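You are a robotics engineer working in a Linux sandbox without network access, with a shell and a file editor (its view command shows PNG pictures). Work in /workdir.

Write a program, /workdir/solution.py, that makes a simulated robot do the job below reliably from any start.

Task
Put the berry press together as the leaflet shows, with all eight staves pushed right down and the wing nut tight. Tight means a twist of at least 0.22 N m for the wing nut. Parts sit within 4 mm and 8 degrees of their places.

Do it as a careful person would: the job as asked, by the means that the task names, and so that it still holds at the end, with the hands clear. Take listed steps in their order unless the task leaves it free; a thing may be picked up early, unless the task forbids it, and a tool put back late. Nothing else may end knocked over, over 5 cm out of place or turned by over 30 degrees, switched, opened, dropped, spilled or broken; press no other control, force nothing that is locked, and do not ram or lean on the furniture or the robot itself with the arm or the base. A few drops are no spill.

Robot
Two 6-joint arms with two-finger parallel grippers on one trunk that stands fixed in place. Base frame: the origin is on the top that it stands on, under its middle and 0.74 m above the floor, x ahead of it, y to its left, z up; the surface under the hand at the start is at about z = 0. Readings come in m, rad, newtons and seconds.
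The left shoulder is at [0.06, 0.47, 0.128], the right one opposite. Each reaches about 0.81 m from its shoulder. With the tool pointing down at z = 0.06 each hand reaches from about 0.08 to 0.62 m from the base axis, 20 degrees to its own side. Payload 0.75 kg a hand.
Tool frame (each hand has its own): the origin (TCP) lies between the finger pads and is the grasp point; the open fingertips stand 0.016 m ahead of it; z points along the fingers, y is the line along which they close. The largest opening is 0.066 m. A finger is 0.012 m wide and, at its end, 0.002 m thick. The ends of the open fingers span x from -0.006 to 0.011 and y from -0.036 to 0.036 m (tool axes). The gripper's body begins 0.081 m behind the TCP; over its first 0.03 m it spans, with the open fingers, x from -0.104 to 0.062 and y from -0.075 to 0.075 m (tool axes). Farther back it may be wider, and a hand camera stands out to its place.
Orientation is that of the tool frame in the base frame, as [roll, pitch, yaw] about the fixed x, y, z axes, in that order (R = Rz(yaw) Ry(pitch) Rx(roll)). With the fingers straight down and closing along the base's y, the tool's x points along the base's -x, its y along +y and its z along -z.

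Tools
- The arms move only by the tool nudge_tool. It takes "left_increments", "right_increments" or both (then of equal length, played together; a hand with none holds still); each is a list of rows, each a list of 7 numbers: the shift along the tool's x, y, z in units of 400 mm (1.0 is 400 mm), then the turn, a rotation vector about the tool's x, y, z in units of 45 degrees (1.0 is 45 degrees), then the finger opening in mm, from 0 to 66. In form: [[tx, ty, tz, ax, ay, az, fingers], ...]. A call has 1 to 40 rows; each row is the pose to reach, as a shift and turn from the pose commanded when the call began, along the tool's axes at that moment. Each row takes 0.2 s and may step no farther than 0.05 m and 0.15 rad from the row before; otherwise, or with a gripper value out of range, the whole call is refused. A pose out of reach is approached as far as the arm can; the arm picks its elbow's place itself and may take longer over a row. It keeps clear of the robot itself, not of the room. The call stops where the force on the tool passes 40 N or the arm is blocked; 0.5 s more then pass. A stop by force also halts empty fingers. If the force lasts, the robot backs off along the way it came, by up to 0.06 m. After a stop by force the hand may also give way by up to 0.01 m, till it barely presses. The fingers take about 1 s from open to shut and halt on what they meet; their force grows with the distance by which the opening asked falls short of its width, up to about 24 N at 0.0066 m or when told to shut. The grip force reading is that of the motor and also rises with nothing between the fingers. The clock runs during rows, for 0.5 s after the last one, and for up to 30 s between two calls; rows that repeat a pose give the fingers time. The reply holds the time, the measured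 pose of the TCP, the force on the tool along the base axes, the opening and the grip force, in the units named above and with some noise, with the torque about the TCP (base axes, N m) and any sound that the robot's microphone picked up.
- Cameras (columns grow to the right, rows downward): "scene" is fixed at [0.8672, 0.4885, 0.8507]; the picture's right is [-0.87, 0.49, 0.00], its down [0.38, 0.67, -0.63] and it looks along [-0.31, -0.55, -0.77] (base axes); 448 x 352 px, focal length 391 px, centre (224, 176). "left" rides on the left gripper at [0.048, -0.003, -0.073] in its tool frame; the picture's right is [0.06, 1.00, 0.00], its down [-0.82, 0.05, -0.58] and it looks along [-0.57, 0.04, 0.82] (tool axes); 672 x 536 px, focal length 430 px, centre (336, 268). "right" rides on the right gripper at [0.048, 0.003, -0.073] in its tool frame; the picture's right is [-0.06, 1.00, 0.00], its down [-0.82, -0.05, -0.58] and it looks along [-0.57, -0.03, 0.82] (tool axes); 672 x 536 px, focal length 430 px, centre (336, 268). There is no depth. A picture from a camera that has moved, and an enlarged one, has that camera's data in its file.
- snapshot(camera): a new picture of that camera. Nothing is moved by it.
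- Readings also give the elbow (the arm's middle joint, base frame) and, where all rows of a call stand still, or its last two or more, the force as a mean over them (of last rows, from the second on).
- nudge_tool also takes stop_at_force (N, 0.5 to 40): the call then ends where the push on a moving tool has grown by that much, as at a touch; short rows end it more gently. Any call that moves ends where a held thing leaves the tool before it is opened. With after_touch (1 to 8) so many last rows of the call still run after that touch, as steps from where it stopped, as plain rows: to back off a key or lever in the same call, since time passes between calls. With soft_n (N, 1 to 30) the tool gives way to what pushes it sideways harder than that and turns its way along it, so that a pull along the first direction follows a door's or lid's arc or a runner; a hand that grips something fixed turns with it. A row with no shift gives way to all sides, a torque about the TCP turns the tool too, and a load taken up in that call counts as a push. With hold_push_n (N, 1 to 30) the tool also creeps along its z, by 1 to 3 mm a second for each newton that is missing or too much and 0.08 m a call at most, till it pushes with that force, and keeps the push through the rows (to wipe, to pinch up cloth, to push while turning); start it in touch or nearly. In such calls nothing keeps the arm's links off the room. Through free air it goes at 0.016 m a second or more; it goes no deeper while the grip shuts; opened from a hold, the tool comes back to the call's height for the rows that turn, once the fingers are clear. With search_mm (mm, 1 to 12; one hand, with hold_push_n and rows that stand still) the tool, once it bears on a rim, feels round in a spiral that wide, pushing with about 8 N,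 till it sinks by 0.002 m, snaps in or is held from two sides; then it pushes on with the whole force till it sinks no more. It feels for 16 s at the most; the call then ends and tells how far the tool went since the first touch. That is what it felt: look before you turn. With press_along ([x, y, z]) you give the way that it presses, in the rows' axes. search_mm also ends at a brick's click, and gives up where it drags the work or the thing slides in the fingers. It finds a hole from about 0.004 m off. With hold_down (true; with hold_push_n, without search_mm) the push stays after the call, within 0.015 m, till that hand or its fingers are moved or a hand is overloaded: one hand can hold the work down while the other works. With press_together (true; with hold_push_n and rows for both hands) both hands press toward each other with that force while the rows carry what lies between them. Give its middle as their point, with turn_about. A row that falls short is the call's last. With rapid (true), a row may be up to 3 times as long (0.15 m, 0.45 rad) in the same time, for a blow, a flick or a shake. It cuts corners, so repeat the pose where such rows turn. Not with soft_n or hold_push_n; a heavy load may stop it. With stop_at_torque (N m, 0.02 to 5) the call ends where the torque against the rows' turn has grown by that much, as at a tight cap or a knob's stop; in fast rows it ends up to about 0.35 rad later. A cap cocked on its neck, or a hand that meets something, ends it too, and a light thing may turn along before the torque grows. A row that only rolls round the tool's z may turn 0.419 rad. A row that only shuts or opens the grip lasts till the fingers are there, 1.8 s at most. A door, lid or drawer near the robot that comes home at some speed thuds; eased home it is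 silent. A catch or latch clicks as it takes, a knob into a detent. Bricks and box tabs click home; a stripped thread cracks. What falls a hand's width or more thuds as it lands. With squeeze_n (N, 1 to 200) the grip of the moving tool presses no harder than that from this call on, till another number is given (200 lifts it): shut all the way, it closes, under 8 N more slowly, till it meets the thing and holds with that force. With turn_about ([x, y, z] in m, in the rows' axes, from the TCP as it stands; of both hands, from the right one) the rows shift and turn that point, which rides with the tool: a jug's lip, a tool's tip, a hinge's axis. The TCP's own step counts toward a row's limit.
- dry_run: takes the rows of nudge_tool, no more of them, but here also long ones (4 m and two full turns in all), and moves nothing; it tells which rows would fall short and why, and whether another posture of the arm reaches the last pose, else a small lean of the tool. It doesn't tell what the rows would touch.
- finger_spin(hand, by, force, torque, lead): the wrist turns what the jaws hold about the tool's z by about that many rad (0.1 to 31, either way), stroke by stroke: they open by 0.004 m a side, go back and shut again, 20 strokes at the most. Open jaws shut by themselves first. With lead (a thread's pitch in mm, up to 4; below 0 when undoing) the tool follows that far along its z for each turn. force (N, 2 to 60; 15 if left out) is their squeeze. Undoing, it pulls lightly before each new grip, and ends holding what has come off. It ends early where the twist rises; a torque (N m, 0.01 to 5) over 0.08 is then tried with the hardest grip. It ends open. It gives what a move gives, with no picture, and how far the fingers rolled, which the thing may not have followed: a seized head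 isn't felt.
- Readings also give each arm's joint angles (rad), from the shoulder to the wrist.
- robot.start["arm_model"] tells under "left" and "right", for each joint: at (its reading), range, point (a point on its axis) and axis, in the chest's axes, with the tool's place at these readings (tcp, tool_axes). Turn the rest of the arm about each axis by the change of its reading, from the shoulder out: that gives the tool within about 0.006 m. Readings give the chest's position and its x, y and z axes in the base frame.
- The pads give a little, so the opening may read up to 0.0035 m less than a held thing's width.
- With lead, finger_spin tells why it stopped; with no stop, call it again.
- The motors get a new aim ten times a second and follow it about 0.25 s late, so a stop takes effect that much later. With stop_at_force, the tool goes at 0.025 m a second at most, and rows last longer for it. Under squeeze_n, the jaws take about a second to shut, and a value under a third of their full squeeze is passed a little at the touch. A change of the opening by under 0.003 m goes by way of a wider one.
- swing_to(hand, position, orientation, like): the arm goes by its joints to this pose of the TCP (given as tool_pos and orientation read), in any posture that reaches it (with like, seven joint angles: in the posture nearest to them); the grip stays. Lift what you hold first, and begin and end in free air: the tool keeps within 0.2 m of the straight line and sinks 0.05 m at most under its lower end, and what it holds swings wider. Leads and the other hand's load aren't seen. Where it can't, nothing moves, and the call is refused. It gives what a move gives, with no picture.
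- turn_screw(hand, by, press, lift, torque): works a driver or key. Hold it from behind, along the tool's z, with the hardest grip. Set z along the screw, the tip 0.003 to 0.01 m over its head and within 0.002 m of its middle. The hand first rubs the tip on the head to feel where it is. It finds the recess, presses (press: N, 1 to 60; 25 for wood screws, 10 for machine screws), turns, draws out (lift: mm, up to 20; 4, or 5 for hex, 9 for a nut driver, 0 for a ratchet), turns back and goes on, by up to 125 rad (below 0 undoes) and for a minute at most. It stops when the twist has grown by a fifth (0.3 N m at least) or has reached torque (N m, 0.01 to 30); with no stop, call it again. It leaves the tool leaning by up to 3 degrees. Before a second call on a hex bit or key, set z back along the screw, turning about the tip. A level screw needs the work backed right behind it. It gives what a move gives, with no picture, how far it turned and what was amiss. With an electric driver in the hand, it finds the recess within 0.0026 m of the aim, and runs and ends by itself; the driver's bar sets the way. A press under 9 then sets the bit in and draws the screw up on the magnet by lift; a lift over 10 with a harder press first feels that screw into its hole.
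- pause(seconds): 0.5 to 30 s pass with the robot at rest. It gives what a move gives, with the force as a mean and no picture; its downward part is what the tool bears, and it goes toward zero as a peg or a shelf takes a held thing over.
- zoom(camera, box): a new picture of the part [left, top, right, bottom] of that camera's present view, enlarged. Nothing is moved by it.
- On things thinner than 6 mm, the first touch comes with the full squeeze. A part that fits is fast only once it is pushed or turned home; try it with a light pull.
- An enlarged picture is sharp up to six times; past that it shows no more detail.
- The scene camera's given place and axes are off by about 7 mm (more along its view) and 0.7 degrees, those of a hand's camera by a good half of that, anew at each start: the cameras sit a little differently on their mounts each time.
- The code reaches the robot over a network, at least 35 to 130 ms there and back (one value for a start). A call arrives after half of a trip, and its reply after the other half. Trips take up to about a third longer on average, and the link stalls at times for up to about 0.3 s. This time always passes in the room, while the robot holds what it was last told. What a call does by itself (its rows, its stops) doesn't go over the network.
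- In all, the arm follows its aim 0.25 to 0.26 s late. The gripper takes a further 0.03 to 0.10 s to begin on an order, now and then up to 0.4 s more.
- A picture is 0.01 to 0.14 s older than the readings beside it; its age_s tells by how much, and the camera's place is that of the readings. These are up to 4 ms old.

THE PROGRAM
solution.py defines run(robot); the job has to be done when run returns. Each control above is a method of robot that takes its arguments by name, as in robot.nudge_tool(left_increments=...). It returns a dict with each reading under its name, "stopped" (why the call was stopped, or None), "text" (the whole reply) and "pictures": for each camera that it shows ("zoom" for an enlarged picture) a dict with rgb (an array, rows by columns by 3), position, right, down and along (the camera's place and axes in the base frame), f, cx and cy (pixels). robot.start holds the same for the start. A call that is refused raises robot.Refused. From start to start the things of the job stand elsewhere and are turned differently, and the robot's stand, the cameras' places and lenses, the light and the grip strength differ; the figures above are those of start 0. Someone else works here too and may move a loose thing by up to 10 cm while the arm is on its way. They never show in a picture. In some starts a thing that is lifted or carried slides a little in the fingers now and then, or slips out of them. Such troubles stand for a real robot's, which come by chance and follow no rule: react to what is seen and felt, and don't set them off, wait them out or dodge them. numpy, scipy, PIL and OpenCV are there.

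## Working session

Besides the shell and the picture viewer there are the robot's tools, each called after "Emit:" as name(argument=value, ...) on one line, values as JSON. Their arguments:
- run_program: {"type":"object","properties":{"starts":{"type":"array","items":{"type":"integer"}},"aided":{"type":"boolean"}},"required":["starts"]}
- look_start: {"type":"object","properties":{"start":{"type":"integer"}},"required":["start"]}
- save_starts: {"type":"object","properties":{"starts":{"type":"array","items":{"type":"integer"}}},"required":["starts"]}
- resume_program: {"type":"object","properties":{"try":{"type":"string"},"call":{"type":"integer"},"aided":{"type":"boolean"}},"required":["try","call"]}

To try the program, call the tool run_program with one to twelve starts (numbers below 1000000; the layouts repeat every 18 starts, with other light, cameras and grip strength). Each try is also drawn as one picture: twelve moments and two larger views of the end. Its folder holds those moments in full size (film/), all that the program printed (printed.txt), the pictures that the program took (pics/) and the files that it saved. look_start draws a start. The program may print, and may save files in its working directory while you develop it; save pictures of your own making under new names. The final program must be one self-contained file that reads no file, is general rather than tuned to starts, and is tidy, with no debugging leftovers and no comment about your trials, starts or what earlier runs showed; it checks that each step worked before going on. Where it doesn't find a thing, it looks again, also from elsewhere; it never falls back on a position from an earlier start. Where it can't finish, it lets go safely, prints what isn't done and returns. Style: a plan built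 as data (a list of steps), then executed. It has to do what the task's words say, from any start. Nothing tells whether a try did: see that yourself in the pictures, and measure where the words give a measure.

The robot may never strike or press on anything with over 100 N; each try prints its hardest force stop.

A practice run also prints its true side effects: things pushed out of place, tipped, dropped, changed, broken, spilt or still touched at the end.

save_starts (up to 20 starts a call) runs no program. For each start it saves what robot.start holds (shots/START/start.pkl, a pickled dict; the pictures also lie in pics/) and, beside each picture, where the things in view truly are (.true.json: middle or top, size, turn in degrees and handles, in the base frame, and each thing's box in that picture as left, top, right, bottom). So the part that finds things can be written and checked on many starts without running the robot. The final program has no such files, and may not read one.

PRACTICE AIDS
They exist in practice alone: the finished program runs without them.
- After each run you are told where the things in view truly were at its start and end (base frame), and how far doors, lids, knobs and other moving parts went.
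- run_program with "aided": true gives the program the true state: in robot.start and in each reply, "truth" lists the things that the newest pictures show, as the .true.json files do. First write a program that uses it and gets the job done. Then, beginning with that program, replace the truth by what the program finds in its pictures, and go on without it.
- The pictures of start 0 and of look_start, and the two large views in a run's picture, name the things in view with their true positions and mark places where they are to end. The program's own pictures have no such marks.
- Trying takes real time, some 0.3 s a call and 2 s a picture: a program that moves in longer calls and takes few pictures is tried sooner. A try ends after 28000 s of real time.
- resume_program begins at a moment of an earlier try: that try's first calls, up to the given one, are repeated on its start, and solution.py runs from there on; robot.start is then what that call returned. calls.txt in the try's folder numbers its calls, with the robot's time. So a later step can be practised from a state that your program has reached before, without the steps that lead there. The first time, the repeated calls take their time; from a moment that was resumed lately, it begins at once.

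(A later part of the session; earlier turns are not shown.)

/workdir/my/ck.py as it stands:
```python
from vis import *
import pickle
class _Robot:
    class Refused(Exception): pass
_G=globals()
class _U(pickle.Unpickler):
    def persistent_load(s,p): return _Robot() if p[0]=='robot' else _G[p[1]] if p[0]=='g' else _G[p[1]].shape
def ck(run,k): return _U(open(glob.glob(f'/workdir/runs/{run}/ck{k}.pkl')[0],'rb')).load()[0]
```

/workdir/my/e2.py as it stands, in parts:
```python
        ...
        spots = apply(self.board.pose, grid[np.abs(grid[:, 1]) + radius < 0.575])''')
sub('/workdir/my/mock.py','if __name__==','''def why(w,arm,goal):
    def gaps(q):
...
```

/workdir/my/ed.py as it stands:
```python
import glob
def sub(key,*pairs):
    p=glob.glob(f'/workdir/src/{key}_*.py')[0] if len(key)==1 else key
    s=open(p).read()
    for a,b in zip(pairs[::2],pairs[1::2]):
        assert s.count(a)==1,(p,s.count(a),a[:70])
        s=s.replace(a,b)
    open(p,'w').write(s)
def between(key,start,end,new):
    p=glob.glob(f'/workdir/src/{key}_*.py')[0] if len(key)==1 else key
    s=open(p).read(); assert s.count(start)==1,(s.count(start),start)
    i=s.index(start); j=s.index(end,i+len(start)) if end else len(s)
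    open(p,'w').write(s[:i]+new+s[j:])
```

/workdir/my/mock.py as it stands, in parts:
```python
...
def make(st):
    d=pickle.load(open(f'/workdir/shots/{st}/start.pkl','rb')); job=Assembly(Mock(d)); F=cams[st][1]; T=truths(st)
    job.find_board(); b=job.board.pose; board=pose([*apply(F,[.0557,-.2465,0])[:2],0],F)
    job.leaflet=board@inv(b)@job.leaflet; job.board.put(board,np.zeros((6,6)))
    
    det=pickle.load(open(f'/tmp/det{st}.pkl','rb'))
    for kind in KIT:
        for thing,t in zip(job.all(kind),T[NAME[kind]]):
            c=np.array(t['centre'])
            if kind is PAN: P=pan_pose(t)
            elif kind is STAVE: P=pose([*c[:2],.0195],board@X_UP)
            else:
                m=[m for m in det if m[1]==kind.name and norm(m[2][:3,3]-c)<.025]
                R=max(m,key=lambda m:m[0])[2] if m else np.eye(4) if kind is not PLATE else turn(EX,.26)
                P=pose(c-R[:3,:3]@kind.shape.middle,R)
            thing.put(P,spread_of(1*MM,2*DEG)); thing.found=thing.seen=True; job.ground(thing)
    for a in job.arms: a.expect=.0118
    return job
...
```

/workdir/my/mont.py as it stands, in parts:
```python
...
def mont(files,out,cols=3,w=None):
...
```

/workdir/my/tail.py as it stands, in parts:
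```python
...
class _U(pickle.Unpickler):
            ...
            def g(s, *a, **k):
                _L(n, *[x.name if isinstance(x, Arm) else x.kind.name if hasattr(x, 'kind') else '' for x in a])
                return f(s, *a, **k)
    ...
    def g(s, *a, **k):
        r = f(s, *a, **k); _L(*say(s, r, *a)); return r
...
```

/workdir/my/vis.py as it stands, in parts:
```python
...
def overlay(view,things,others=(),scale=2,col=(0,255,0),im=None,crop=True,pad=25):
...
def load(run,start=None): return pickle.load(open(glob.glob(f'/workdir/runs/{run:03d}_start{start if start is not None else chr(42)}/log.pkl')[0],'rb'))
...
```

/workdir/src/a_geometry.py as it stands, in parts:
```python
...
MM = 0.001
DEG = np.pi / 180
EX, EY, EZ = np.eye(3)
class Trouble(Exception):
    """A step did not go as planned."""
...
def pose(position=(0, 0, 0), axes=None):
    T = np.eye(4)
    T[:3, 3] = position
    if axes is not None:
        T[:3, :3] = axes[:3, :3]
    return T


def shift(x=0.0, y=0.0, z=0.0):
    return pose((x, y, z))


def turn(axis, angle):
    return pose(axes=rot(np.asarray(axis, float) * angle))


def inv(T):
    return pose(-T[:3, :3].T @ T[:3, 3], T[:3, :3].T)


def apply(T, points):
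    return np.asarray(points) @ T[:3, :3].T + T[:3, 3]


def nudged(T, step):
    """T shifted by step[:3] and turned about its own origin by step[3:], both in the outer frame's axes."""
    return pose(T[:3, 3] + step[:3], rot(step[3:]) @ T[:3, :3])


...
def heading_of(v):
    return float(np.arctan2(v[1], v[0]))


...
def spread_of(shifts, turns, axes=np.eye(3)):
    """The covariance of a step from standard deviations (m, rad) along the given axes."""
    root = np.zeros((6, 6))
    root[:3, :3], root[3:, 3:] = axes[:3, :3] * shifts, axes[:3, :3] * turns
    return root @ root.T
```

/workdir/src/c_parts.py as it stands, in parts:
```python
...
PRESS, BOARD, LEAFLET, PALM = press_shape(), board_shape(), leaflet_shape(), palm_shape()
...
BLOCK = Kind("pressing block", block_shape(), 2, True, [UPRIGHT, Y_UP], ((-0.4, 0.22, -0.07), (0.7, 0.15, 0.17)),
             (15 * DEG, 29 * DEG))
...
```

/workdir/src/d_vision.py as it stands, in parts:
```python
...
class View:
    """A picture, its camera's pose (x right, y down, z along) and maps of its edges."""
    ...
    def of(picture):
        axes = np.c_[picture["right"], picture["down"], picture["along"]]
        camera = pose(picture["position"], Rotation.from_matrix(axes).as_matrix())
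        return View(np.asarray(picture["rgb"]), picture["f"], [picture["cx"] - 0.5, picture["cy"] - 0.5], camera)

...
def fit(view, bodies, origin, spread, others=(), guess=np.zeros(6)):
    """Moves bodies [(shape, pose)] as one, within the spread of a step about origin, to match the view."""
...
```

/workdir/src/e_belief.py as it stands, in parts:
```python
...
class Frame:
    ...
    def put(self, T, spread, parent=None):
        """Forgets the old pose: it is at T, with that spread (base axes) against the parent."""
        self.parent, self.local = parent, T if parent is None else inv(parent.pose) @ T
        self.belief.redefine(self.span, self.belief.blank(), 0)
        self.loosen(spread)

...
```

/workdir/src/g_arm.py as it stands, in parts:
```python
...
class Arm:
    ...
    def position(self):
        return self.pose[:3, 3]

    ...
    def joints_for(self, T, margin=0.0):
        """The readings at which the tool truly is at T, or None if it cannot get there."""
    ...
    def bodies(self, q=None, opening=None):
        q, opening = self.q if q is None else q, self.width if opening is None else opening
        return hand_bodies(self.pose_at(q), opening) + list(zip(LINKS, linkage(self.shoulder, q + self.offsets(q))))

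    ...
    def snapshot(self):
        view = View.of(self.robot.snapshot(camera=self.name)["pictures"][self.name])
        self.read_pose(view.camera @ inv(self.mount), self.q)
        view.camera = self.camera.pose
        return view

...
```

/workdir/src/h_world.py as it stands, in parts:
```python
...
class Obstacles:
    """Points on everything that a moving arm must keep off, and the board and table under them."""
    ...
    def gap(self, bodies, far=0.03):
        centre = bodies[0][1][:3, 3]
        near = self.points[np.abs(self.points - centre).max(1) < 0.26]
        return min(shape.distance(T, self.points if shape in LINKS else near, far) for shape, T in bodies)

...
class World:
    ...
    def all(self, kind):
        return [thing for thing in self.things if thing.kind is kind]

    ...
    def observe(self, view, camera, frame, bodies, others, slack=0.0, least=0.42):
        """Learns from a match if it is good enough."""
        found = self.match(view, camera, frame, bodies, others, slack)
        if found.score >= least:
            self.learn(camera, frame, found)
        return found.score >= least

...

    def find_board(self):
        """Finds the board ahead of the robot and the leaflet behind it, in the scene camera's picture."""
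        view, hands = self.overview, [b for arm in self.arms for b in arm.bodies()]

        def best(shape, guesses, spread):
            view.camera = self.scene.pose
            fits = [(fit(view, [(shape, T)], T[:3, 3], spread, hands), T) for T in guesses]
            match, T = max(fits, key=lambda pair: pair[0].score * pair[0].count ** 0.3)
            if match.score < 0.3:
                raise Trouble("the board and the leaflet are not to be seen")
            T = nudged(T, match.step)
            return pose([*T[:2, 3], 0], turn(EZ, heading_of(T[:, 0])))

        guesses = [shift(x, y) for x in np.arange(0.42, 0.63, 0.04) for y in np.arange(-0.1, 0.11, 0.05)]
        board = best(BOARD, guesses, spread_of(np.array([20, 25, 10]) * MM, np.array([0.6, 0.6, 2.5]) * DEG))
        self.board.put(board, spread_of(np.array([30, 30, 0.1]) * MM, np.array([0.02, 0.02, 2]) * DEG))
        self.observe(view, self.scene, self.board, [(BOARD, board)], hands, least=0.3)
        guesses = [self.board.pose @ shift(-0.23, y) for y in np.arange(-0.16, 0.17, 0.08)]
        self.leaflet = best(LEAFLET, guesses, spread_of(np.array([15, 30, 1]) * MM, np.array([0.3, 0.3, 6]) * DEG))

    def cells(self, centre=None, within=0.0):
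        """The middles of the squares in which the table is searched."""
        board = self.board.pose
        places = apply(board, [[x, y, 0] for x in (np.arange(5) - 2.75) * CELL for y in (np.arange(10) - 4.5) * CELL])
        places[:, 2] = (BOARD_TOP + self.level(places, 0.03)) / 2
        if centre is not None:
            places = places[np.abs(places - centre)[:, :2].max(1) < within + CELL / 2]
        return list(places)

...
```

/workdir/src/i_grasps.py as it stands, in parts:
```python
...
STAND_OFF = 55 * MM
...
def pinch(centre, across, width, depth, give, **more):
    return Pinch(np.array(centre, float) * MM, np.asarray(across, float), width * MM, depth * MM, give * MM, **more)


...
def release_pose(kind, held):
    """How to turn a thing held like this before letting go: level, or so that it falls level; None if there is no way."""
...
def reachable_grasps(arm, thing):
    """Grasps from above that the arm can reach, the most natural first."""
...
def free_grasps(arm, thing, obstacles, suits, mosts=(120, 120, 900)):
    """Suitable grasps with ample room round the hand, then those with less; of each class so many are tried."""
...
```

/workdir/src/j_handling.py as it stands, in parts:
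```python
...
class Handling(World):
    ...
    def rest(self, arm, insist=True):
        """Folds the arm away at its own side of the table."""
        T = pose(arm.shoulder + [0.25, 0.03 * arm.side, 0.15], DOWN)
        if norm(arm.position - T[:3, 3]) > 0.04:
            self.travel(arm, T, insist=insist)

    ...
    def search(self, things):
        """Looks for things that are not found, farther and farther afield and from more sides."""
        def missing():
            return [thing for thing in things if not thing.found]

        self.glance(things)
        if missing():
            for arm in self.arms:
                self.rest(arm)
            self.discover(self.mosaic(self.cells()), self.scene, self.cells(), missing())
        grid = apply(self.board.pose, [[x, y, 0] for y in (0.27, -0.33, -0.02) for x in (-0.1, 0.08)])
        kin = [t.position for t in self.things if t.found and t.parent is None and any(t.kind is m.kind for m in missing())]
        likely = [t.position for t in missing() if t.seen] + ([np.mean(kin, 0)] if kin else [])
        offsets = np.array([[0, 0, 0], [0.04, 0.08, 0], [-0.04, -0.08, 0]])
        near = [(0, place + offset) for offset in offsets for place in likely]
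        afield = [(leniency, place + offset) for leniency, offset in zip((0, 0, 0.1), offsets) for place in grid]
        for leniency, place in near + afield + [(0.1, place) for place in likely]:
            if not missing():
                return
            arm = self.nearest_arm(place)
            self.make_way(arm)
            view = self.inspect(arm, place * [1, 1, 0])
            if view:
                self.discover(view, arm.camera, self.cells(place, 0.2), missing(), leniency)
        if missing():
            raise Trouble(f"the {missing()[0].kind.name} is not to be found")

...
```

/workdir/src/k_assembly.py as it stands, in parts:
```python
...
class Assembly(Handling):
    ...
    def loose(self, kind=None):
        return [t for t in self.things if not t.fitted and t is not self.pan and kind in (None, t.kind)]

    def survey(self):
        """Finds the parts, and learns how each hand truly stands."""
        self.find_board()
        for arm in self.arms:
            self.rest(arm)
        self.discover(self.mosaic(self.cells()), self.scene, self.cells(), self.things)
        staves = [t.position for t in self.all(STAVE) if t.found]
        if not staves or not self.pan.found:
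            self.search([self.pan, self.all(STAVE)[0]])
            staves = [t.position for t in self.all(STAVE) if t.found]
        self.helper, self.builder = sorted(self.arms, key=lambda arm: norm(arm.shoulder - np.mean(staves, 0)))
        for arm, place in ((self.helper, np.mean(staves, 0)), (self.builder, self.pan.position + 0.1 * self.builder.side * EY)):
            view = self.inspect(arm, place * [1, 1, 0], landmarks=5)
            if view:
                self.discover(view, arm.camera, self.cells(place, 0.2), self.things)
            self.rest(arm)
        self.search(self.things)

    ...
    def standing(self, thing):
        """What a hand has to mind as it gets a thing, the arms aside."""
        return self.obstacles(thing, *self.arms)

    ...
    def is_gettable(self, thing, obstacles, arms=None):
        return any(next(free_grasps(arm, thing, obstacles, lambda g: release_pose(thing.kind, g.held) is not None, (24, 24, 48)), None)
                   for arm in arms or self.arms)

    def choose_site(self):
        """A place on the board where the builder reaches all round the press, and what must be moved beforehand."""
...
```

```bash
cd /workdir/my && cat > t45.py <<'EOF'
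from ck import *
job=ck('034_start78',1)
b=max(job.all(BLOCK),key=lambda t:t.position[1]); print(b.position,heading_of(b.pose[:,0])/DEG)
leaf=Obstacles([(LEAFLET,job.leaflet)],job.board.pose)
none=Obstacles([(LEAFLET,shift(-2))],job.board.pose)
for a in job.arms:
    print(a.name,len(reachable_grasps(a,b)),[job.is_gettable(b,o,[a]) for o in (none,leaf,job.standing(b))],
      [len(list(free_grasps(a,b,o,lambda g:release_pose(BLOCK,g.held) is not None))) for o in (none,leaf,job.standing(b))])
print([t.kind.name for t in job.choose_site()],job.site)
job=ck('034_start78',14)
b=job.loose(BLOCK)[0]
for a in job.arms:
    print(a.name,len(reachable_grasps(a,b)),[len(list(free_grasps(a,b,o,lambda g:release_pose(BLOCK,g.held) is not None))) for o in (none,leaf,job.standing(b))])
job=ck('034_start78','14x')
b=job.loose(BLOCK)[0]; print(b.position,heading_of(b.pose[:,0])/DEG)
for a in job.arms:
    print(a.name,len(reachable_grasps(a,b)),[len(list(free_grasps(a,b,o,lambda g:release_pose(BLOCK,g.held) is not None))) for o in (none,leaf,job.standing(b))])
EOF
OMP_NUM_THREADS=1 python3 t45.py; grep -n "LINKS\|PRESS\|LEAFLET\|PALM" -A3 ../src/c_parts.py | head -70
```

```text
[ 0.662  -0.0371  0.0219] 64.17706357703307
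left 0 [False, False, False] [0, 0, 0]
right 64 [True, False, False] [78, 0, 0]
['cage'] [ 0.429  -0.2644  0.014 ]
left 0 [0, 0, 0]
right 57 [69, 0, 0]
[ 0.6615 -0.0779  0.022 ] 113.55306668696355
left 0 [0, 0, 0]
right 0 [0, 0, 0]
178:PRESS, BOARD, LEAFLET, PALM = press_shape(), board_shape(), leaflet_shape(), palm_shape()
179:LINKS = upper_arm_shape(), forearm_shape()
180-FINGERS = {side: finger_shape(side) for side in (-1, 1)}
181-
182-UPRIGHT, FLIPPED = np.eye(4), turn(EX, np.pi)
```

```bash
cd /workdir && ls -d runs/*_start{6,24,42,60} 2>/dev/null; for r in runs/*_start{24,42,60}; do [ -f $r/log.txt ] && { echo $r; tail -2 $r/printed.txt | cut -c1-100; awk '/==== step 14 /{p=1} /==== step 15 /{p=0} p' $r/log.txt | grep "push\|relay\|pick\|PRINT" | cut -c1-80 | head -12; }; done; sed -n 120,180p src/c_parts.py
```

```text
runs/009_start6
runs/017_start6
runs/018_start24
runs/019_start42
runs/020_start42
runs/021_start42
runs/022_start42
runs/023_start42
runs/024_start60
runs/018_start24
GAVE UP at fit the upper block
calls 349 sim 809 s real 1983 s cpu 258 s
[308 765] relay pressing block right
[309 775] PRINT fit the upper block: the left arm cannot reach [0.62 0.02 0.07]
[314 777] relay pressing block right
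[314 777] PRINT fit the upper block: the left arm cannot reach [0.62 0.02 0.07]
[319 781] relay pressing block right
[319 781] PRINT fit the upper block: the left arm cannot reach [0.62 0.02 0.07]
[324 786] relay pressing block right
[324 786] PRINT fit the upper block: the left arm cannot reach [0.62 0.02 0.07]
[329 791] relay pressing block right
[329 791] PRINT fit the upper block: the left arm cannot reach [0.62 0.02 0.07]
[334 796] relay pressing block right
[334 796] PRINT fit the upper block: the left arm cannot reach [0.62 0.02 0.07]
runs/019_start42
GAVE UP at fit the upper block
calls 488 sim 1125 s real 2101 s cpu 300 s
[365 894] relay pressing block right
[375 923] relay pressing block right
[384 945] relay pressing block right
[388 959] PRINT fit the upper block: the left arm cannot reach [0.63 0.03 0.03]
[397 969] relay pressing block right
[401 981] PRINT fit the upper block: the left arm cannot reach [0.63 0.03 0.03]
[410 991] relay pressing block right
[414 1003] PRINT fit the upper block: the left arm cannot reach [0.63 0.03 0.03]
[423 1013] relay pressing block right
[427 1026] PRINT fit the upper block: the left arm cannot reach [0.63 0.03 0.03]
[436 1036] relay pressing block right
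[440 1048] PRINT fit the upper block: the left arm cannot reach [0.63 0.03 0.03]
runs/020_start42
GAVE UP at bring the pan within reach
calls 550 sim 1166 s real 1619 s cpu 383 s
runs/021_start42
GAVE UP at fit the lower block
calls 377 sim 1052 s real 2350 s cpu 620 s
runs/022_start42

calls 21 sim 76 s real 166 s cpu 89 s
runs/023_start42

calls 174 sim 228 s real 387 s cpu 79 s
runs/024_start60
calls 484 sim 1204 s real 2445 s cpu 348 s
[315 800] relay pressing block right
[315 800] pick right pressing block 
[327 832] pick right pressing block 
    return s.done()


def board_shape():
    s = Shape(10 * MM)
    s.prism(centred(*BOARD_SIZE), 0, BOARD_TOP)
    return s.done()


def leaflet_shape(width=0.419, length=0.302, lean=29 * DEG, foot=0.19):
    """The leaflet's frame lies under the middle of its lower edge, with x towards the board."""
    s = Shape(10 * MM)
    face = turn(EY, np.pi / 2 - lean)
    s.prism(rectangle(-length, 0, -width / 2, width / 2), -2 * MM, 0, face, rims=(False, True), uprights=False)
    for y in np.linspace(-width / 2, width / 2, 20)[:-1]:
        s.solid(rectangle(-length, 0, y, y + width / 19), -2 * MM, -1 * MM, face)
    s.solid(rectangle(-foot, 0, -width / 2, width / 2), 0, 2 * MM)
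    return s.done()


def finger_shape(side):
    """A finger at zero opening, in the tool's frame; side is the sign of its y."""
    def corner(back, front, outer):
        x = PAD_MIDDLE + (5.8 * MM + 0.205 * back if front else -5.8 * MM - 0.345 * back)
        return np.array([x, side * (min(1.2 * MM + 0.4 * back, 27 * MM) if outer else 0.087 * back), FINGER_TIP - back])

    s = Shape(1 * MM)
    for a, b in (((0, 1, 1), (40 * MM, 1, 1)), ((0, 0, 0), (40 * MM, 0, 0)), ((0, 1, 0), (0, 0, 0))):
        s.edge(corner(*a), corner(*b), EX, EX)
    s.hull([corner(back, front, outer) for back in (0, 65 * MM) for front in (0, 1) for outer in (0, 1)])
    s.solid(rectangle(-31, 30, side * 5, side * 28) * MM, -80 * MM, -49 * MM)
    return s.done()


def palm_shape():
    """The rail with its sliders, the two cameras and the wrist, each somewhat larger than it is."""
    s = Shape(10 * MM)
    for outline, low, high in (((-36, 36, -78, 78), -116, -80), ((-16, 16, -64, 64), -80, -73), ((-108, -36, -27, 27), -145, -78),
                               ((36, 62, -17, 17), -111, -70), ((-45, 45, -40, 40), -225, -116)):
        s.solid(rectangle(*outline) * MM, low * MM, high * MM)
    return s.done()


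def upper_arm_shape():
    """A slim bar between the shoulder's bracket and the elbow's, which stands out forward; z runs from joint to joint."""
    s, bar = Shape(15 * MM), turn(EY, -ELBOW_BEND)
    s.solid(octagon(58 * MM), -0.03, 0.07, bar)
    s.solid(octagon(27 * MM), 0.07, 0.3, bar)
    s.solid(rectangle(-85, 40, -50, 50) * MM, 0.255, 0.335)
    return s.done()


def forearm_shape():
    s = Shape(15 * MM)
    s.solid(octagon(42 * MM), -0.03, 0.33)
    return s.done()


PRESS, BOARD, LEAFLET, PALM = press_shape(), board_shape(), leaflet_shape(), palm_shape()
LINKS = upper_arm_shape(), forearm_shape()
FINGERS = {side: finger_shape(side) for side in (-1, 1)}
```

```bash
cd /workdir/my && cat > t45.py <<'EOF'
from ck import *
for run in ('018_start24','019_start42','021_start42','023_start42','024_start60','034_start78'):
  try: job=ck(run,1)
  except Exception as e: print(run,e); continue
  b=max(job.all(BLOCK),key=lambda t:t.position[1]); L=job.leaflet
  print(run,b.position,'%.0f'%(heading_of(b.pose[:,0])/DEG),'leaf',L[:2,3],'%.1f'%(heading_of(L[:,0])/DEG),'board',job.board.pose[:2,3])
  leaf=Obstacles([(LEAFLET,job.leaflet)],job.board.pose)
  none=Obstacles([(LEAFLET,shift(-2))],job.board.pose)
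  a=job.arms[1]; out=[]
  for g in free_grasps(a,b,none,lambda g:release_pose(BLOCK,g.held) is not None):
    T=b.pose@g.tool
    gs=[[leaf.gap([x],.06) for x in a.bodies(a.joints_for(T@shift(z=-back)),g.opening)[3:]] for back in (0,STAND_OFF)]
    out.append((np.min(gs),np.round(np.array(gs)*1e3).tolist(),a.joints_for(T).round(2).tolist(),g.pinch.centre[0]))
  for o in sorted(out,key=lambda o:-o[0])[:3]: print('   ',o[1:])
EOF
OMP_NUM_THREADS=1 python3 t45.py; grep -n "def distance" -A16 ../src/b_*.py; python3 -c "
import json
for t in json.load(open('/workdir/shots/6/pics/000_scene.true.json'))['things']:
    if 'leaf' in t['name'] or 'block' in t['name']: print(t)"
```

```text
018_start24 [ 0.6637 -0.0325  0.0218] 64 leaf [ 0.2908 -0.1688] 0.6 board [ 0.5203 -0.0504]
84:    def distance(self, T, points, far=0.05):
85-        """About how far the nearest of the points lies from the shape at T, up to far."""
86-        local = (points - T[:3, 3]) @ T[:3, :3]
87-        local = local[((local > self.low - far) & (local < self.high + far)).all(1)]
88-        if not len(local):
89-            return far
90-        heights = local @ self.planes[:, :3].T + self.planes[:, 3]
91-        return min(far, np.maximum.reduceat(heights, self.firsts, 1).min())
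92-
93-
94-def skin_of(corners, spacing=6 * MM):
95-    """Points on the edges and across the faces of the corners' convex hull."""
96-    pairs = {tuple(sorted(pair)) for face in ConvexHull(corners).simplices for pair in itertools.combinations(face, 2)}
97-    return np.vstack([np.linspace(corners[a], corners[b], 2 + int(norm(corners[a] - corners[b]) / spacing))
98-                      for a, b in pairs])
99-
100-
{'name': 'pressing block', 'centre': [0.625, -0.28, 0.022], 'size': [0.072, 0.03, 0.016], 'yaw': 31.0, 'tilt': 0, 'foot_top_z': [0.014, 0.03], 'box': [211, 237, 246, 254]}
{'name': 'pressing block', 'centre': [0.664, -0.035, 0.022], 'size': [0.072, 0.03, 0.016], 'yaw': -116.0, 'tilt': 0, 'foot_top_z': [0.014, 0.03], 'box': [267, 180, 295, 200]}Traceback (most recent call last):
  File "/workdir/my/t45.py", line 10, in <module>
    for g in free_grasps(a,b,none,lambda g:release_pose(BLOCK,g.held) is not None):
             ~~~~~~~~~~~^^^^^^^^^^^^^^^^^^^^^^^^^^^^^^^^^^^^^^^^^^^^^^^^^^^^^^^^^^
  File "/workdir/src/i_grasps.py", line 133, in free_grasps
    grasps = list(filter(suits, reachable_grasps(arm, thing)))
                                ~~~~~~~~~~~~~~~~^^^^^^^^^^^^
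  File "/workdir/src/i_grasps.py", line 101, in reachable_grasps
    + sum(0.7 * arm.balks_near(apply(T @ tool, -back * EZ), 12 * MM) for back in (0, STAND_OFF)))
      ~~~^^^^^^^^^^^^^^^^^^^^^^^^^^^^^^^^^^^^^^^^^^^^^^^^^^^^^^^^^^^^^^^^^^^^^^^^^^^^^^^^^^^^^^^
  File "/workdir/src/i_grasps.py", line 101, in <genexpr>
    + sum(0.7 * arm.balks_near(apply(T @ tool, -back * EZ), 12 * MM) for back in (0, STAND_OFF)))
                ~~~~~~~~~~~~~~^^^^^^^^^^^^^^^^^^^^^^^^^^^^^^^^^^^^^^
  File "/workdir/src/g_arm.py", line 118, in balks_near
    return sum(norm(balk - point) < distance for balk in self.balks)
                                                         ^^^^^^^^^^
AttributeError: 'Arm' object has no attribute 'balks'
```

```bash
cd /workdir/my && sed -i 's/  a=job.arms\[1\]; out=\[\]/  a=job.arms[1]; out=[]; a.balks=[]; print("  err",(a.errors[:6]\/DEG).round(1),(a.errors[6:9]*1e3).round(1))/' t45.py && OMP_NUM_THREADS=1 python3 t45.py
```

```text
018_start24 [ 0.6637 -0.0325  0.0218] 64 leaf [ 0.2908 -0.1688] 0.6 board [ 0.5203 -0.0504]
  err [ 1.4 -0.6  0.1 -3.3 -0.3 -2. ] [-1.4  0.4  0. ]
    ([[3.0, 56.0], [16.0, 60.0]], [0.43, 1.04, 0.86, 1.19, 0.64, -1.38], np.float64(-0.027))
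    ([[3.0, 56.0], [16.0, 60.0]], [0.43, 1.04, 0.86, 1.19, 0.64, -1.38], np.float64(-0.027))
    ([[3.0, 56.0], [16.0, 60.0]], [0.43, 1.04, 0.86, 1.19, 0.64, -1.38], np.float64(-0.027))
019_start42 [ 0.66   -0.0309  0.0219] 65 leaf [ 0.2761 -0.1723] 1.1 board [ 0.5167 -0.0499]
  err [ 1.4 -0.7  0.3 -2.8 -0.4 -2.8] [-1.7  0.2 -0.1]
    ([[2.0, 60.0], [15.0, 60.0]], [0.43, 1.04, 0.87, 1.19, 0.65, -1.38], np.float64(-0.027))
    ([[2.0, 60.0], [15.0, 60.0]], [0.43, 1.04, 0.87, 1.19, 0.65, -1.38], np.float64(-0.027))
    ([[2.0, 60.0], [15.0, 60.0]], [0.43, 1.04, 0.87, 1.19, 0.65, -1.38], np.float64(-0.027))
021_start42 [ 0.6606 -0.0309  0.0219] 65 leaf [ 0.2761 -0.1723] 1.1 board [ 0.5173 -0.0498]
  err [ 1.3 -0.6  0.2 -2.8 -0.4 -2.8] [-1.6  0.2 -0.1]
    ([[2.0, 60.0], [15.0, 60.0]], [0.43, 1.04, 0.87, 1.18, 0.65, -1.38], np.float64(-0.027))
    ([[2.0, 60.0], [15.0, 60.0]], [0.43, 1.04, 0.87, 1.18, 0.65, -1.38], np.float64(-0.027))
    ([[2.0, 60.0], [15.0, 60.0]], [0.43, 1.04, 0.87, 1.18, 0.65, -1.38], np.float64(-0.027))
023_start42 list index out of range
024_start60 [ 0.6634 -0.0313  0.0219] 64 leaf [ 0.3021 -0.1646] -0.1 board [ 0.5201 -0.0492]
  err [ 1.5 -0.3 -0.1 -3.1 -0.5 -2. ] [-1.   0.5 -0.1]
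    ([[4.0, 53.0], [18.0, 59.0]], [0.43, 1.03, 0.88, 1.19, 0.64, -1.38], np.float64(-0.027))
    ([[4.0, 53.0], [18.0, 59.0]], [0.43, 1.03, 0.88, 1.19, 0.64, -1.38], np.float64(-0.027))
    ([[4.0, 53.0], [18.0, 59.0]], [0.43, 1.03, 0.88, 1.19, 0.64, -1.38], np.float64(-0.027))
034_start78 [ 0.662  -0.0371  0.0219] 64 leaf [ 0.2977 -0.1969] -0.1 board [ 0.5199 -0.0548]
  err [ 1.  -0.8  0.5 -3.2 -0.5 -2.2] [-2.  -0.5 -0.6]
    ([[-20.0, 58.0], [-9.0, 60.0]], [0.43, 1.03, 0.89, 1.21, 0.64, -1.41], np.float64(-0.027))
    ([[-20.0, 58.0], [-9.0, 60.0]], [0.43, 1.03, 0.89, 1.21, 0.64, -1.41], np.float64(-0.027))
    ([[-20.0, 58.0], [-9.0, 60.0]], [0.43, 1.03, 0.89, 1.21, 0.64, -1.41], np.float64(-0.027))
```

```bash
cd /workdir/my && ls ../runs/034_start78/pics | head -8; cat > t46.py <<'EOF'
from ck import *
import re
ims=[]
for run in sorted(glob.glob('/workdir/runs/034_*')):
  run=run.split('/')[-1]
  job=ck(run,1); L=job.leaflet
  print(run,'leaf mid',apply(L,[-.083,0,0])[:2],'%.1f'%(heading_of(L[:,0])/DEG),'board',job.board.pose[:2,3], '%.1f'%(heading_of(job.board.pose[:,0])/DEG))
  if run[-2:] in ('78','79','82','85'):
    v=job.overview; v.camera=job.scene.pose
    ims.append(overlay(v,[(LEAFLET,L),(BOARD,job.board.pose)],crop=False,scale=2))
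mont(ims,'a.png',2)
EOF
OMP_NUM_THREADS=1 python3 t46.py
```

```text
000_left.json
000_left.png
000_right.json
000_right.png
000_scene.json
000_scene.png
007_zoom.json
007_zoom.png
034_start78 leaf mid [ 0.2147 -0.1967] -0.1 board [ 0.5199 -0.0548] -0.2
034_start79 leaf mid [0.196  0.1006] 1.7 board [0.5128 0.0629] -0.1
034_start80 leaf mid [0.2275 0.0198] -8.2 board [0.519  0.0542] -0.3
034_start81 leaf mid [0.2011 0.094 ] 8.1 board [0.5122 0.0278] 0.6
034_start82 leaf mid [ 0.1918 -0.1799] -0.7 board [ 0.4811 -0.0471] 1.1
034_start83 leaf mid [0.276  0.0464] 4.0 board [ 0.574  -0.0009] -0.2
034_start85 leaf mid [0.2441 0.1638] 4.8 board [0.5653 0.0358] 0.2
034_start86 leaf mid [ 0.2036 -0.0789] 1.6 board [0.5268 0.0428] -0.4
034_start87 leaf mid [0.2207 0.0029] 3.1 board [ 0.524  -0.0543] -0.2
034_start88 leaf mid [ 0.1794 -0.096 ] 4.9 board [ 0.5203 -0.0437] 0.1
034_start89 leaf mid [ 0.1919 -0.0119] 5.7 board [0.5234 0.0021] -0.3
034_start93 leaf mid [ 0.1932 -0.0865] -8.3 board [ 0.5099 -0.0496] 1.5
```

View /workdir/my/a.png

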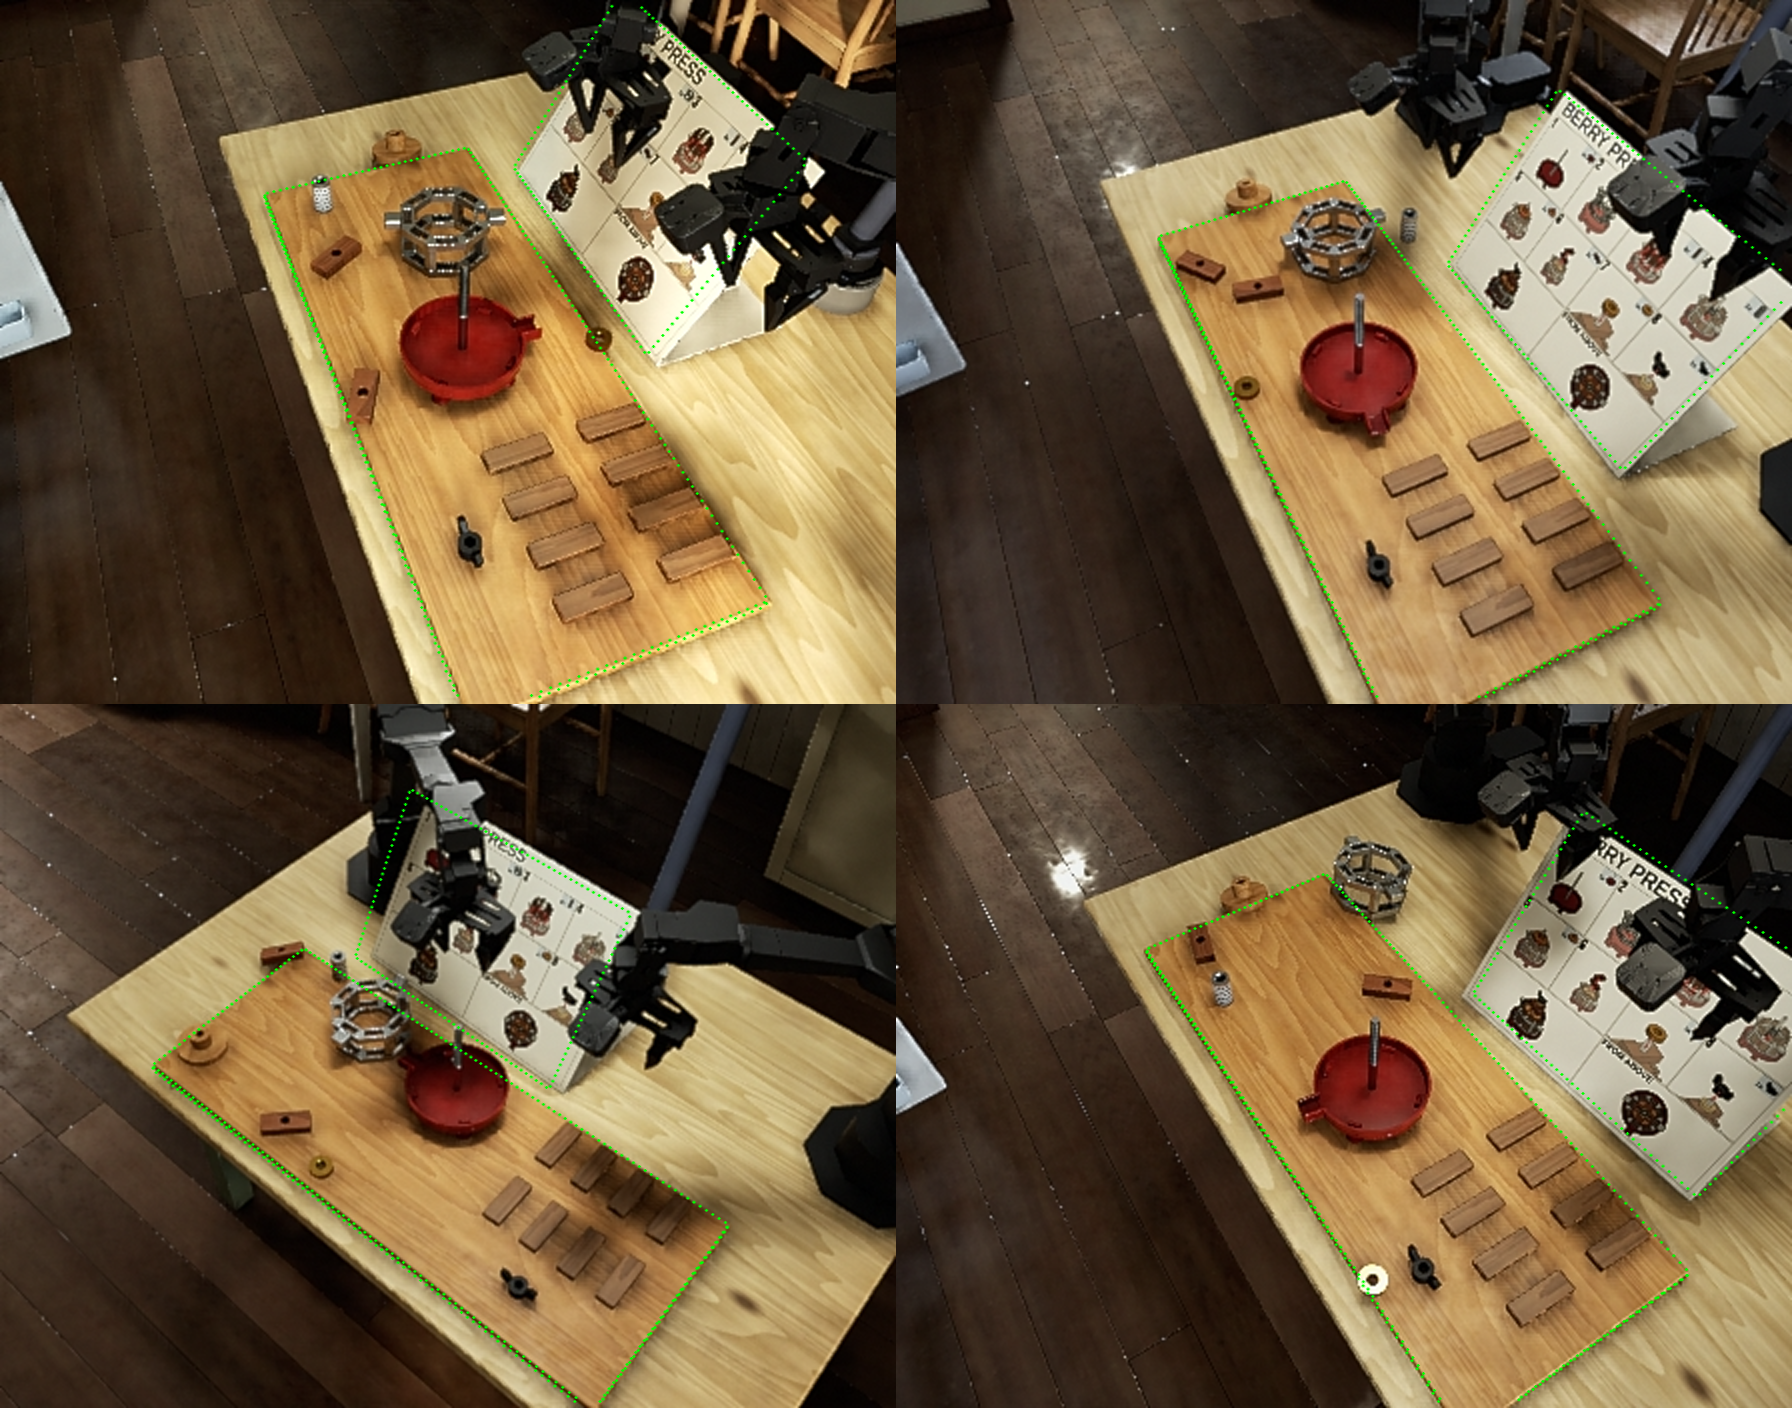

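```bash
cd /workdir/my && ls ../runs/034_start78/film | head -20 | tr '\n' ' '; python3 - <<'EOF'
from ed import *
between('h','    def find_board(self):','    def cells(self','''    def on_table(self, shape, guesses, spread):
        """Where a large thing stands on the table, by the best match to the scene camera's picture."""
        view, hands = self.overview, [b for arm in self.arms for b in arm.bodies()]
        view.camera = self.scene.pose
        fits = [(fit(view, [(shape, T)], T[:3, 3], spread, hands), T) for T in guesses]
        match, T = max(fits, key=lambda pair: pair[0].score * pair[0].count ** 0.3)
        if match.score < 0.3:
            raise Trouble("the board and the leaflet are not to be seen")
        T = nudged(T, match.step)
        return pose([*T[:2, 3], 0], turn(EZ, heading_of(T[:, 0])))

    def find_board(self):
        guesses = [shift(x, y) for x in np.arange(0.42, 0.63, 0.04) for y in np.arange(-0.1, 0.11, 0.05)]
        board = self.on_table(BOARD, guesses, spread_of(np.array([20, 25, 10]) * MM, np.array([0.6, 0.6, 2.5]) * DEG))
        self.board.put(board, spread_of(np.array([30, 30, 0.1]) * MM, np.array([0.02, 0.02, 2]) * DEG))
        self.observe(self.overview, self.scene, self.board, [(BOARD, board)], [b for arm in self.arms for b in arm.bodies()], least=0.3)

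    def find_leaflet(self):
        guesses = [self.board.pose @ shift(x, y) for x in (-0.245, -0.22) for y in np.arange(-0.16, 0.17, 0.04)]
        self.leaflet = self.on_table(LEAFLET, guesses, spread_of(np.array([12, 20, 1]) * MM, np.array([0.3, 0.3, 6]) * DEG))

''')
sub('k','''        self.find_board()
''','''        self.find_board()
        self.find_leaflet()
''','''            self.rest(arm)
        self.search(self.things)

    # ---- room''','''            self.rest(arm)
        self.overview = View.of(self.robot.snapshot(camera="scene")["pictures"]["scene"])
        self.find_leaflet()
        self.search(self.things)

    # ---- room''')
sub('/workdir/my/mock.py','job.find_board(); b=','job.find_board(); job.find_leaflet(); b=')
EOF
cat > t46.py <<'EOF'
from ck import *
import re
ims=[]
for run in sorted(glob.glob('/workdir/runs/034_*')):
  pic=sorted(glob.glob(run+'/film/*'))
  run=run.split('/')[-1]
  job=ck(run,1); v=job.overview
  rgb=cv2.imread(pic[11])[...,::-1].copy(); rgb=cv2.resize(rgb,(448,352),interpolation=cv2.INTER_AREA)
  job.overview=v=View(rgb,v.f,v.centre,job.scene.pose); t0=time.time(); job.find_leaflet(); L=job.leaflet
  print(run,pic[11][-16:],'leaf mid',apply(L,[-.095,0,0])[:2],'%.1f'%(heading_of(L[:,0])/DEG),'rel',apply(inv(job.board.pose),L[:3,3]),'%.1fs'%(time.time()-t0))
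  ims.append(overlay(v,[(LEAFLET,L)],crop=False,scale=2)[:560,330:])
mont([cv2.resize(i,None,fx=.75,fy=.75,interpolation=cv2.INTER_AREA) for i in ims],'a.png',4)
EOF
OMP_NUM_THREADS=1 python3 t46.py
```

```text
00_0s.png 01_41s.png 02_83s.png 03_118s.png 04_158s.png 05_200s.png 06_291s.png 07_361s.png 08_451s.png 09_557s.png 10_774s.png 11_900s.png 034_start78 film/11_900s.png leaf mid [ 0.2362 -0.2187] -3.7 rel [-0.1882 -0.1708  0.    ] 0.6s
034_start79 ilm/11_1068s.png leaf mid [0.2315 0.0689] -5.1 rel [-0.1867 -0.0029  0.    ] 0.6s
034_start80 ilm/11_1054s.png leaf mid [0.2349 0.1575] 0.4 rel [-0.1897  0.103   0.    ] 0.6s
034_start81 ilm/11_1163s.png leaf mid [0.2177 0.0978] 14.9 rel [-0.2017  0.0965  0.    ] 0.6s
034_start82 ilm/11_1182s.png leaf mid [ 0.1857 -0.1492] -9.3 rel [-0.2038 -0.1136  0.    ] 0.6s
034_start83 ilm/11_1371s.png leaf mid [0.2925 0.023 ] -1.3 rel [-0.1867  0.021   0.    ] 0.6s
034_start85 ilm/11_1165s.png leaf mid [0.2994 0.1175] -0.8 rel [-0.1707  0.0809  0.    ] 0.6s
034_start86 ilm/11_1079s.png leaf mid [ 0.2368 -0.065 ] -6.6 rel [-0.1947 -0.1202  0.    ] 0.6s
034_start87 ilm/11_1264s.png leaf mid [0.2318 0.0829] -5.3 rel [-0.1981  0.1275  0.    ] 0.6s
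034_start88 ilm/11_1034s.png leaf mid [ 0.1947 -0.057 ] 6.7 rel [-0.2313 -0.002   0.    ] 0.6s
034_start89 ilm/11_1062s.png leaf mid [ 0.2407 -0.0135] 5.5 rel [-0.1881 -0.0075 -0.    ] 0.6s
034_start93 ilm/11_1117s.png leaf mid [ 0.2378 -0.0647] 3.0 rel [-0.1774 -0.0054  0.    ] 0.6s
```

View /workdir/my/a.png

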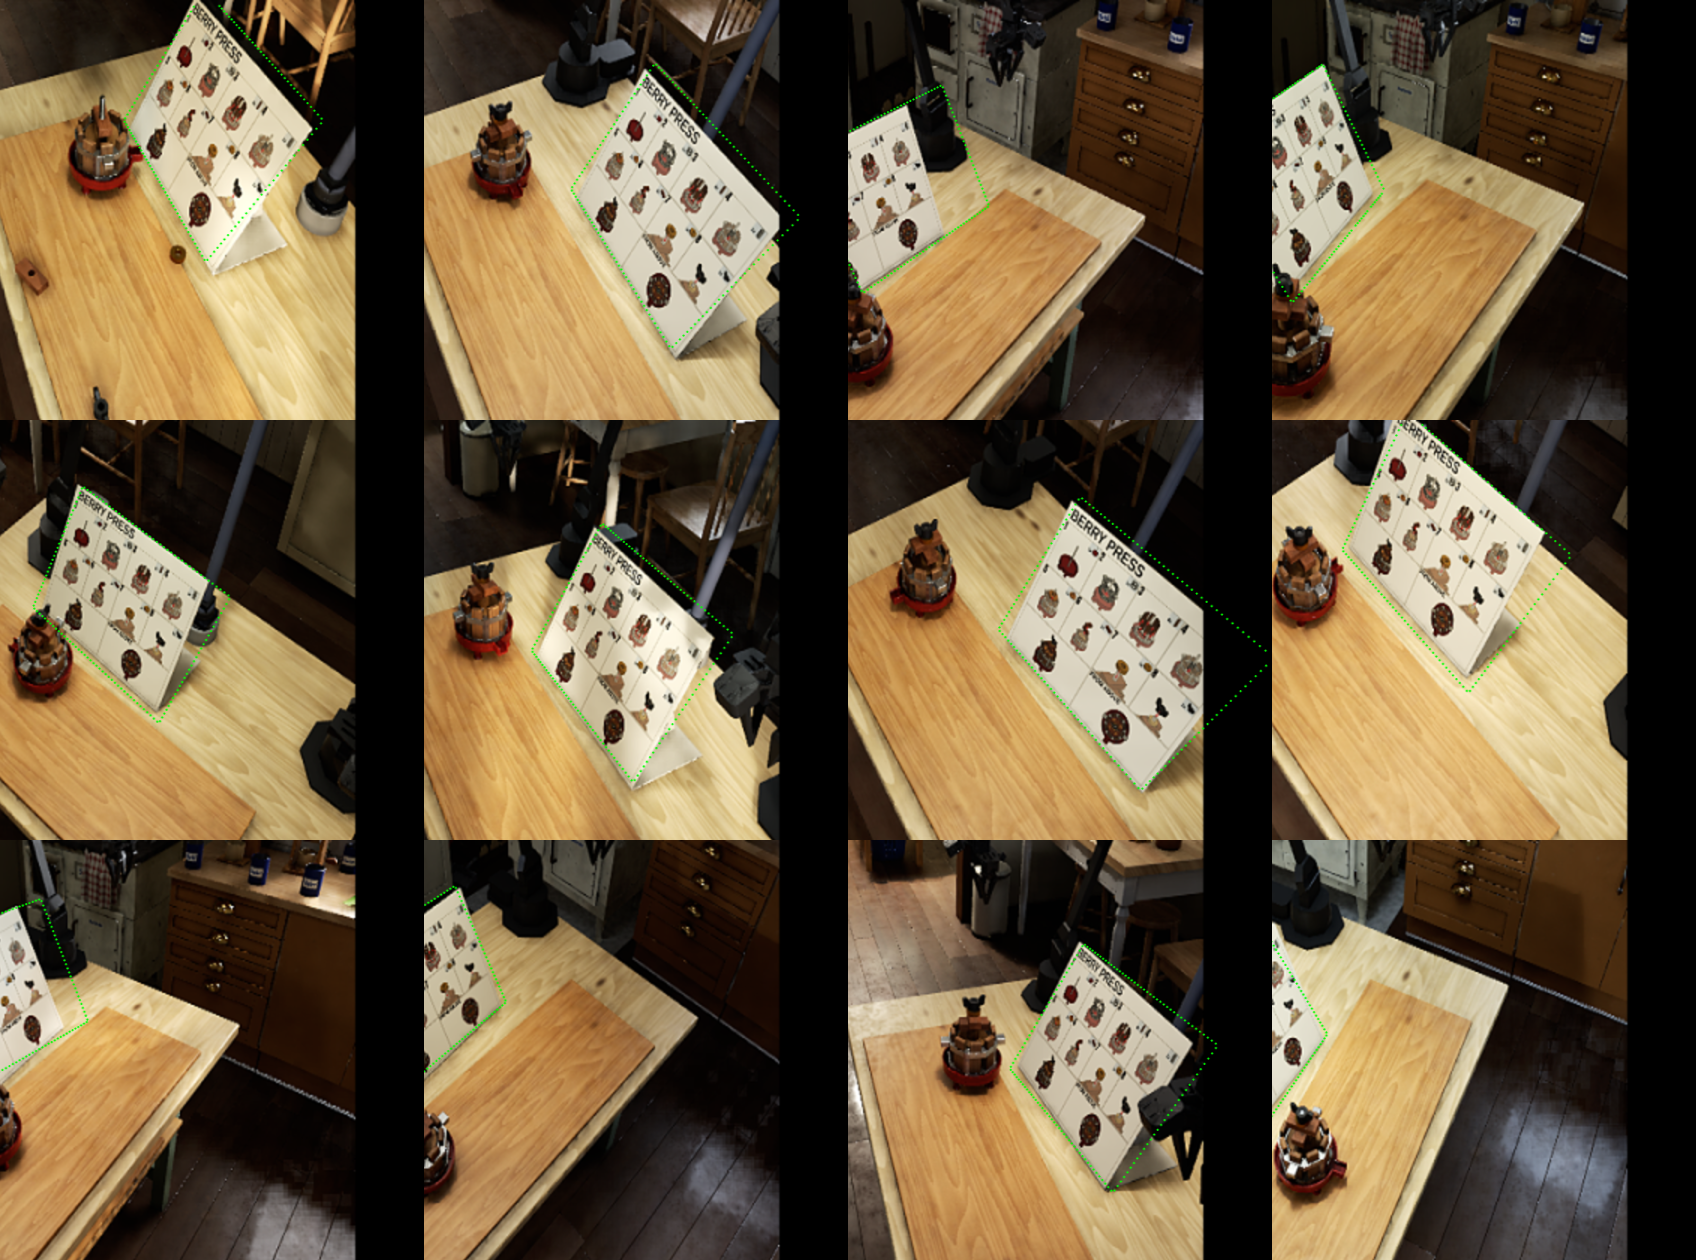

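```bash
cd /workdir/my && cat > t46.py <<'EOF'
from ck import *
import re
ims=[]; V={}
for run in sorted(glob.glob('/workdir/runs/034_*')):
  pic=sorted(glob.glob(run+'/film/*'))
  run=run.split('/')[-1]
  job=ck(run,1); v=job.overview
  rgb=cv2.imread(pic[11])[...,::-1].copy(); h,w=rgb.shape[:2]; B=job.board.pose
  def sc(k): return fit(View(rgb,v.f*k,np.array([w-1,h-1])/2,job.scene.pose),[(BOARD,B)],B[:3,3],spread_of(1*MM,.1*DEG),[]).score
  k=max(np.arange(.85,1.1,.005)*h/352,key=sc)
  job.overview=v2=View(rgb,v.f*k,np.array([w-1,h-1])/2,job.scene.pose); t0=time.time(); job.find_leaflet(); L=job.leaflet
  print(run,w,h,'f %.0f k %.3f %.2f'%(v.f,k,sc(k)),'leaf mid',apply(L,[-.095,0,0])[:2],'%.1f'%(heading_of(L[:,0])/DEG),'rel',apply(inv(job.board.pose),L[:3,3])[:2])
  im=overlay(v2,[(LEAFLET,L)],scale=2); ims.append(cv2.resize(im,(420,420),interpolation=cv2.INTER_AREA))
mont(ims,'a.png',4)
EOF
OMP_NUM_THREADS=1 python3 t46.py
```

```text
034_start78 640 400 f 431 k 1.142 0.75 leaf mid [ 0.204  -0.1784] 1.0 rel [-0.2204 -0.1229]
034_start79 640 400 f 398 k 1.131 0.76 leaf mid [0.182  0.1073] 0.7 rel [-0.2359  0.0451]
034_start80 640 400 f 484 k 1.136 0.90 leaf mid [0.204  0.0165] -7.6 rel [-0.2206 -0.0513]
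034_start81 640 400 f 398 k 1.136 0.86 leaf mid [0.1874 0.0785] 9.0 rel [-0.2302  0.0681]
034_start82 640 400 f 484 k 1.136 0.85 leaf mid [ 0.1658 -0.1582] -1.7 rel [-0.2225 -0.1096]
034_start83 640 400 f 484 k 1.142 0.70 leaf mid [0.2679 0.0506] 2.4 rel [-0.2114  0.0546]
034_start85 640 400 f 385 k 1.136 0.79 leaf mid [0.2466 0.1537] 4.6 rel [-0.2237  0.1261]
034_start86 640 400 f 413 k 1.136 0.74 leaf mid [ 0.2003 -0.0727] 0.6 rel [-0.2307 -0.1163]
034_start87 640 400 f 373 k 1.136 0.86 leaf mid [0.2145 0.0009] 2.1 rel [-0.2148  0.0577]
034_start88 640 400 f 356 k 1.136 0.69 leaf mid [ 0.1771 -0.0773] 3.8 rel [-0.2484 -0.0271]
034_start89 640 400 f 484 k 1.142 0.76 leaf mid [ 0.1769 -0.0083] 5.3 rel [-0.252 -0.003]
034_start93 640 400 f 484 k 1.131 0.81 leaf mid [ 0.1823 -0.0771] -7.4 rel [-0.2344 -0.0336]
```

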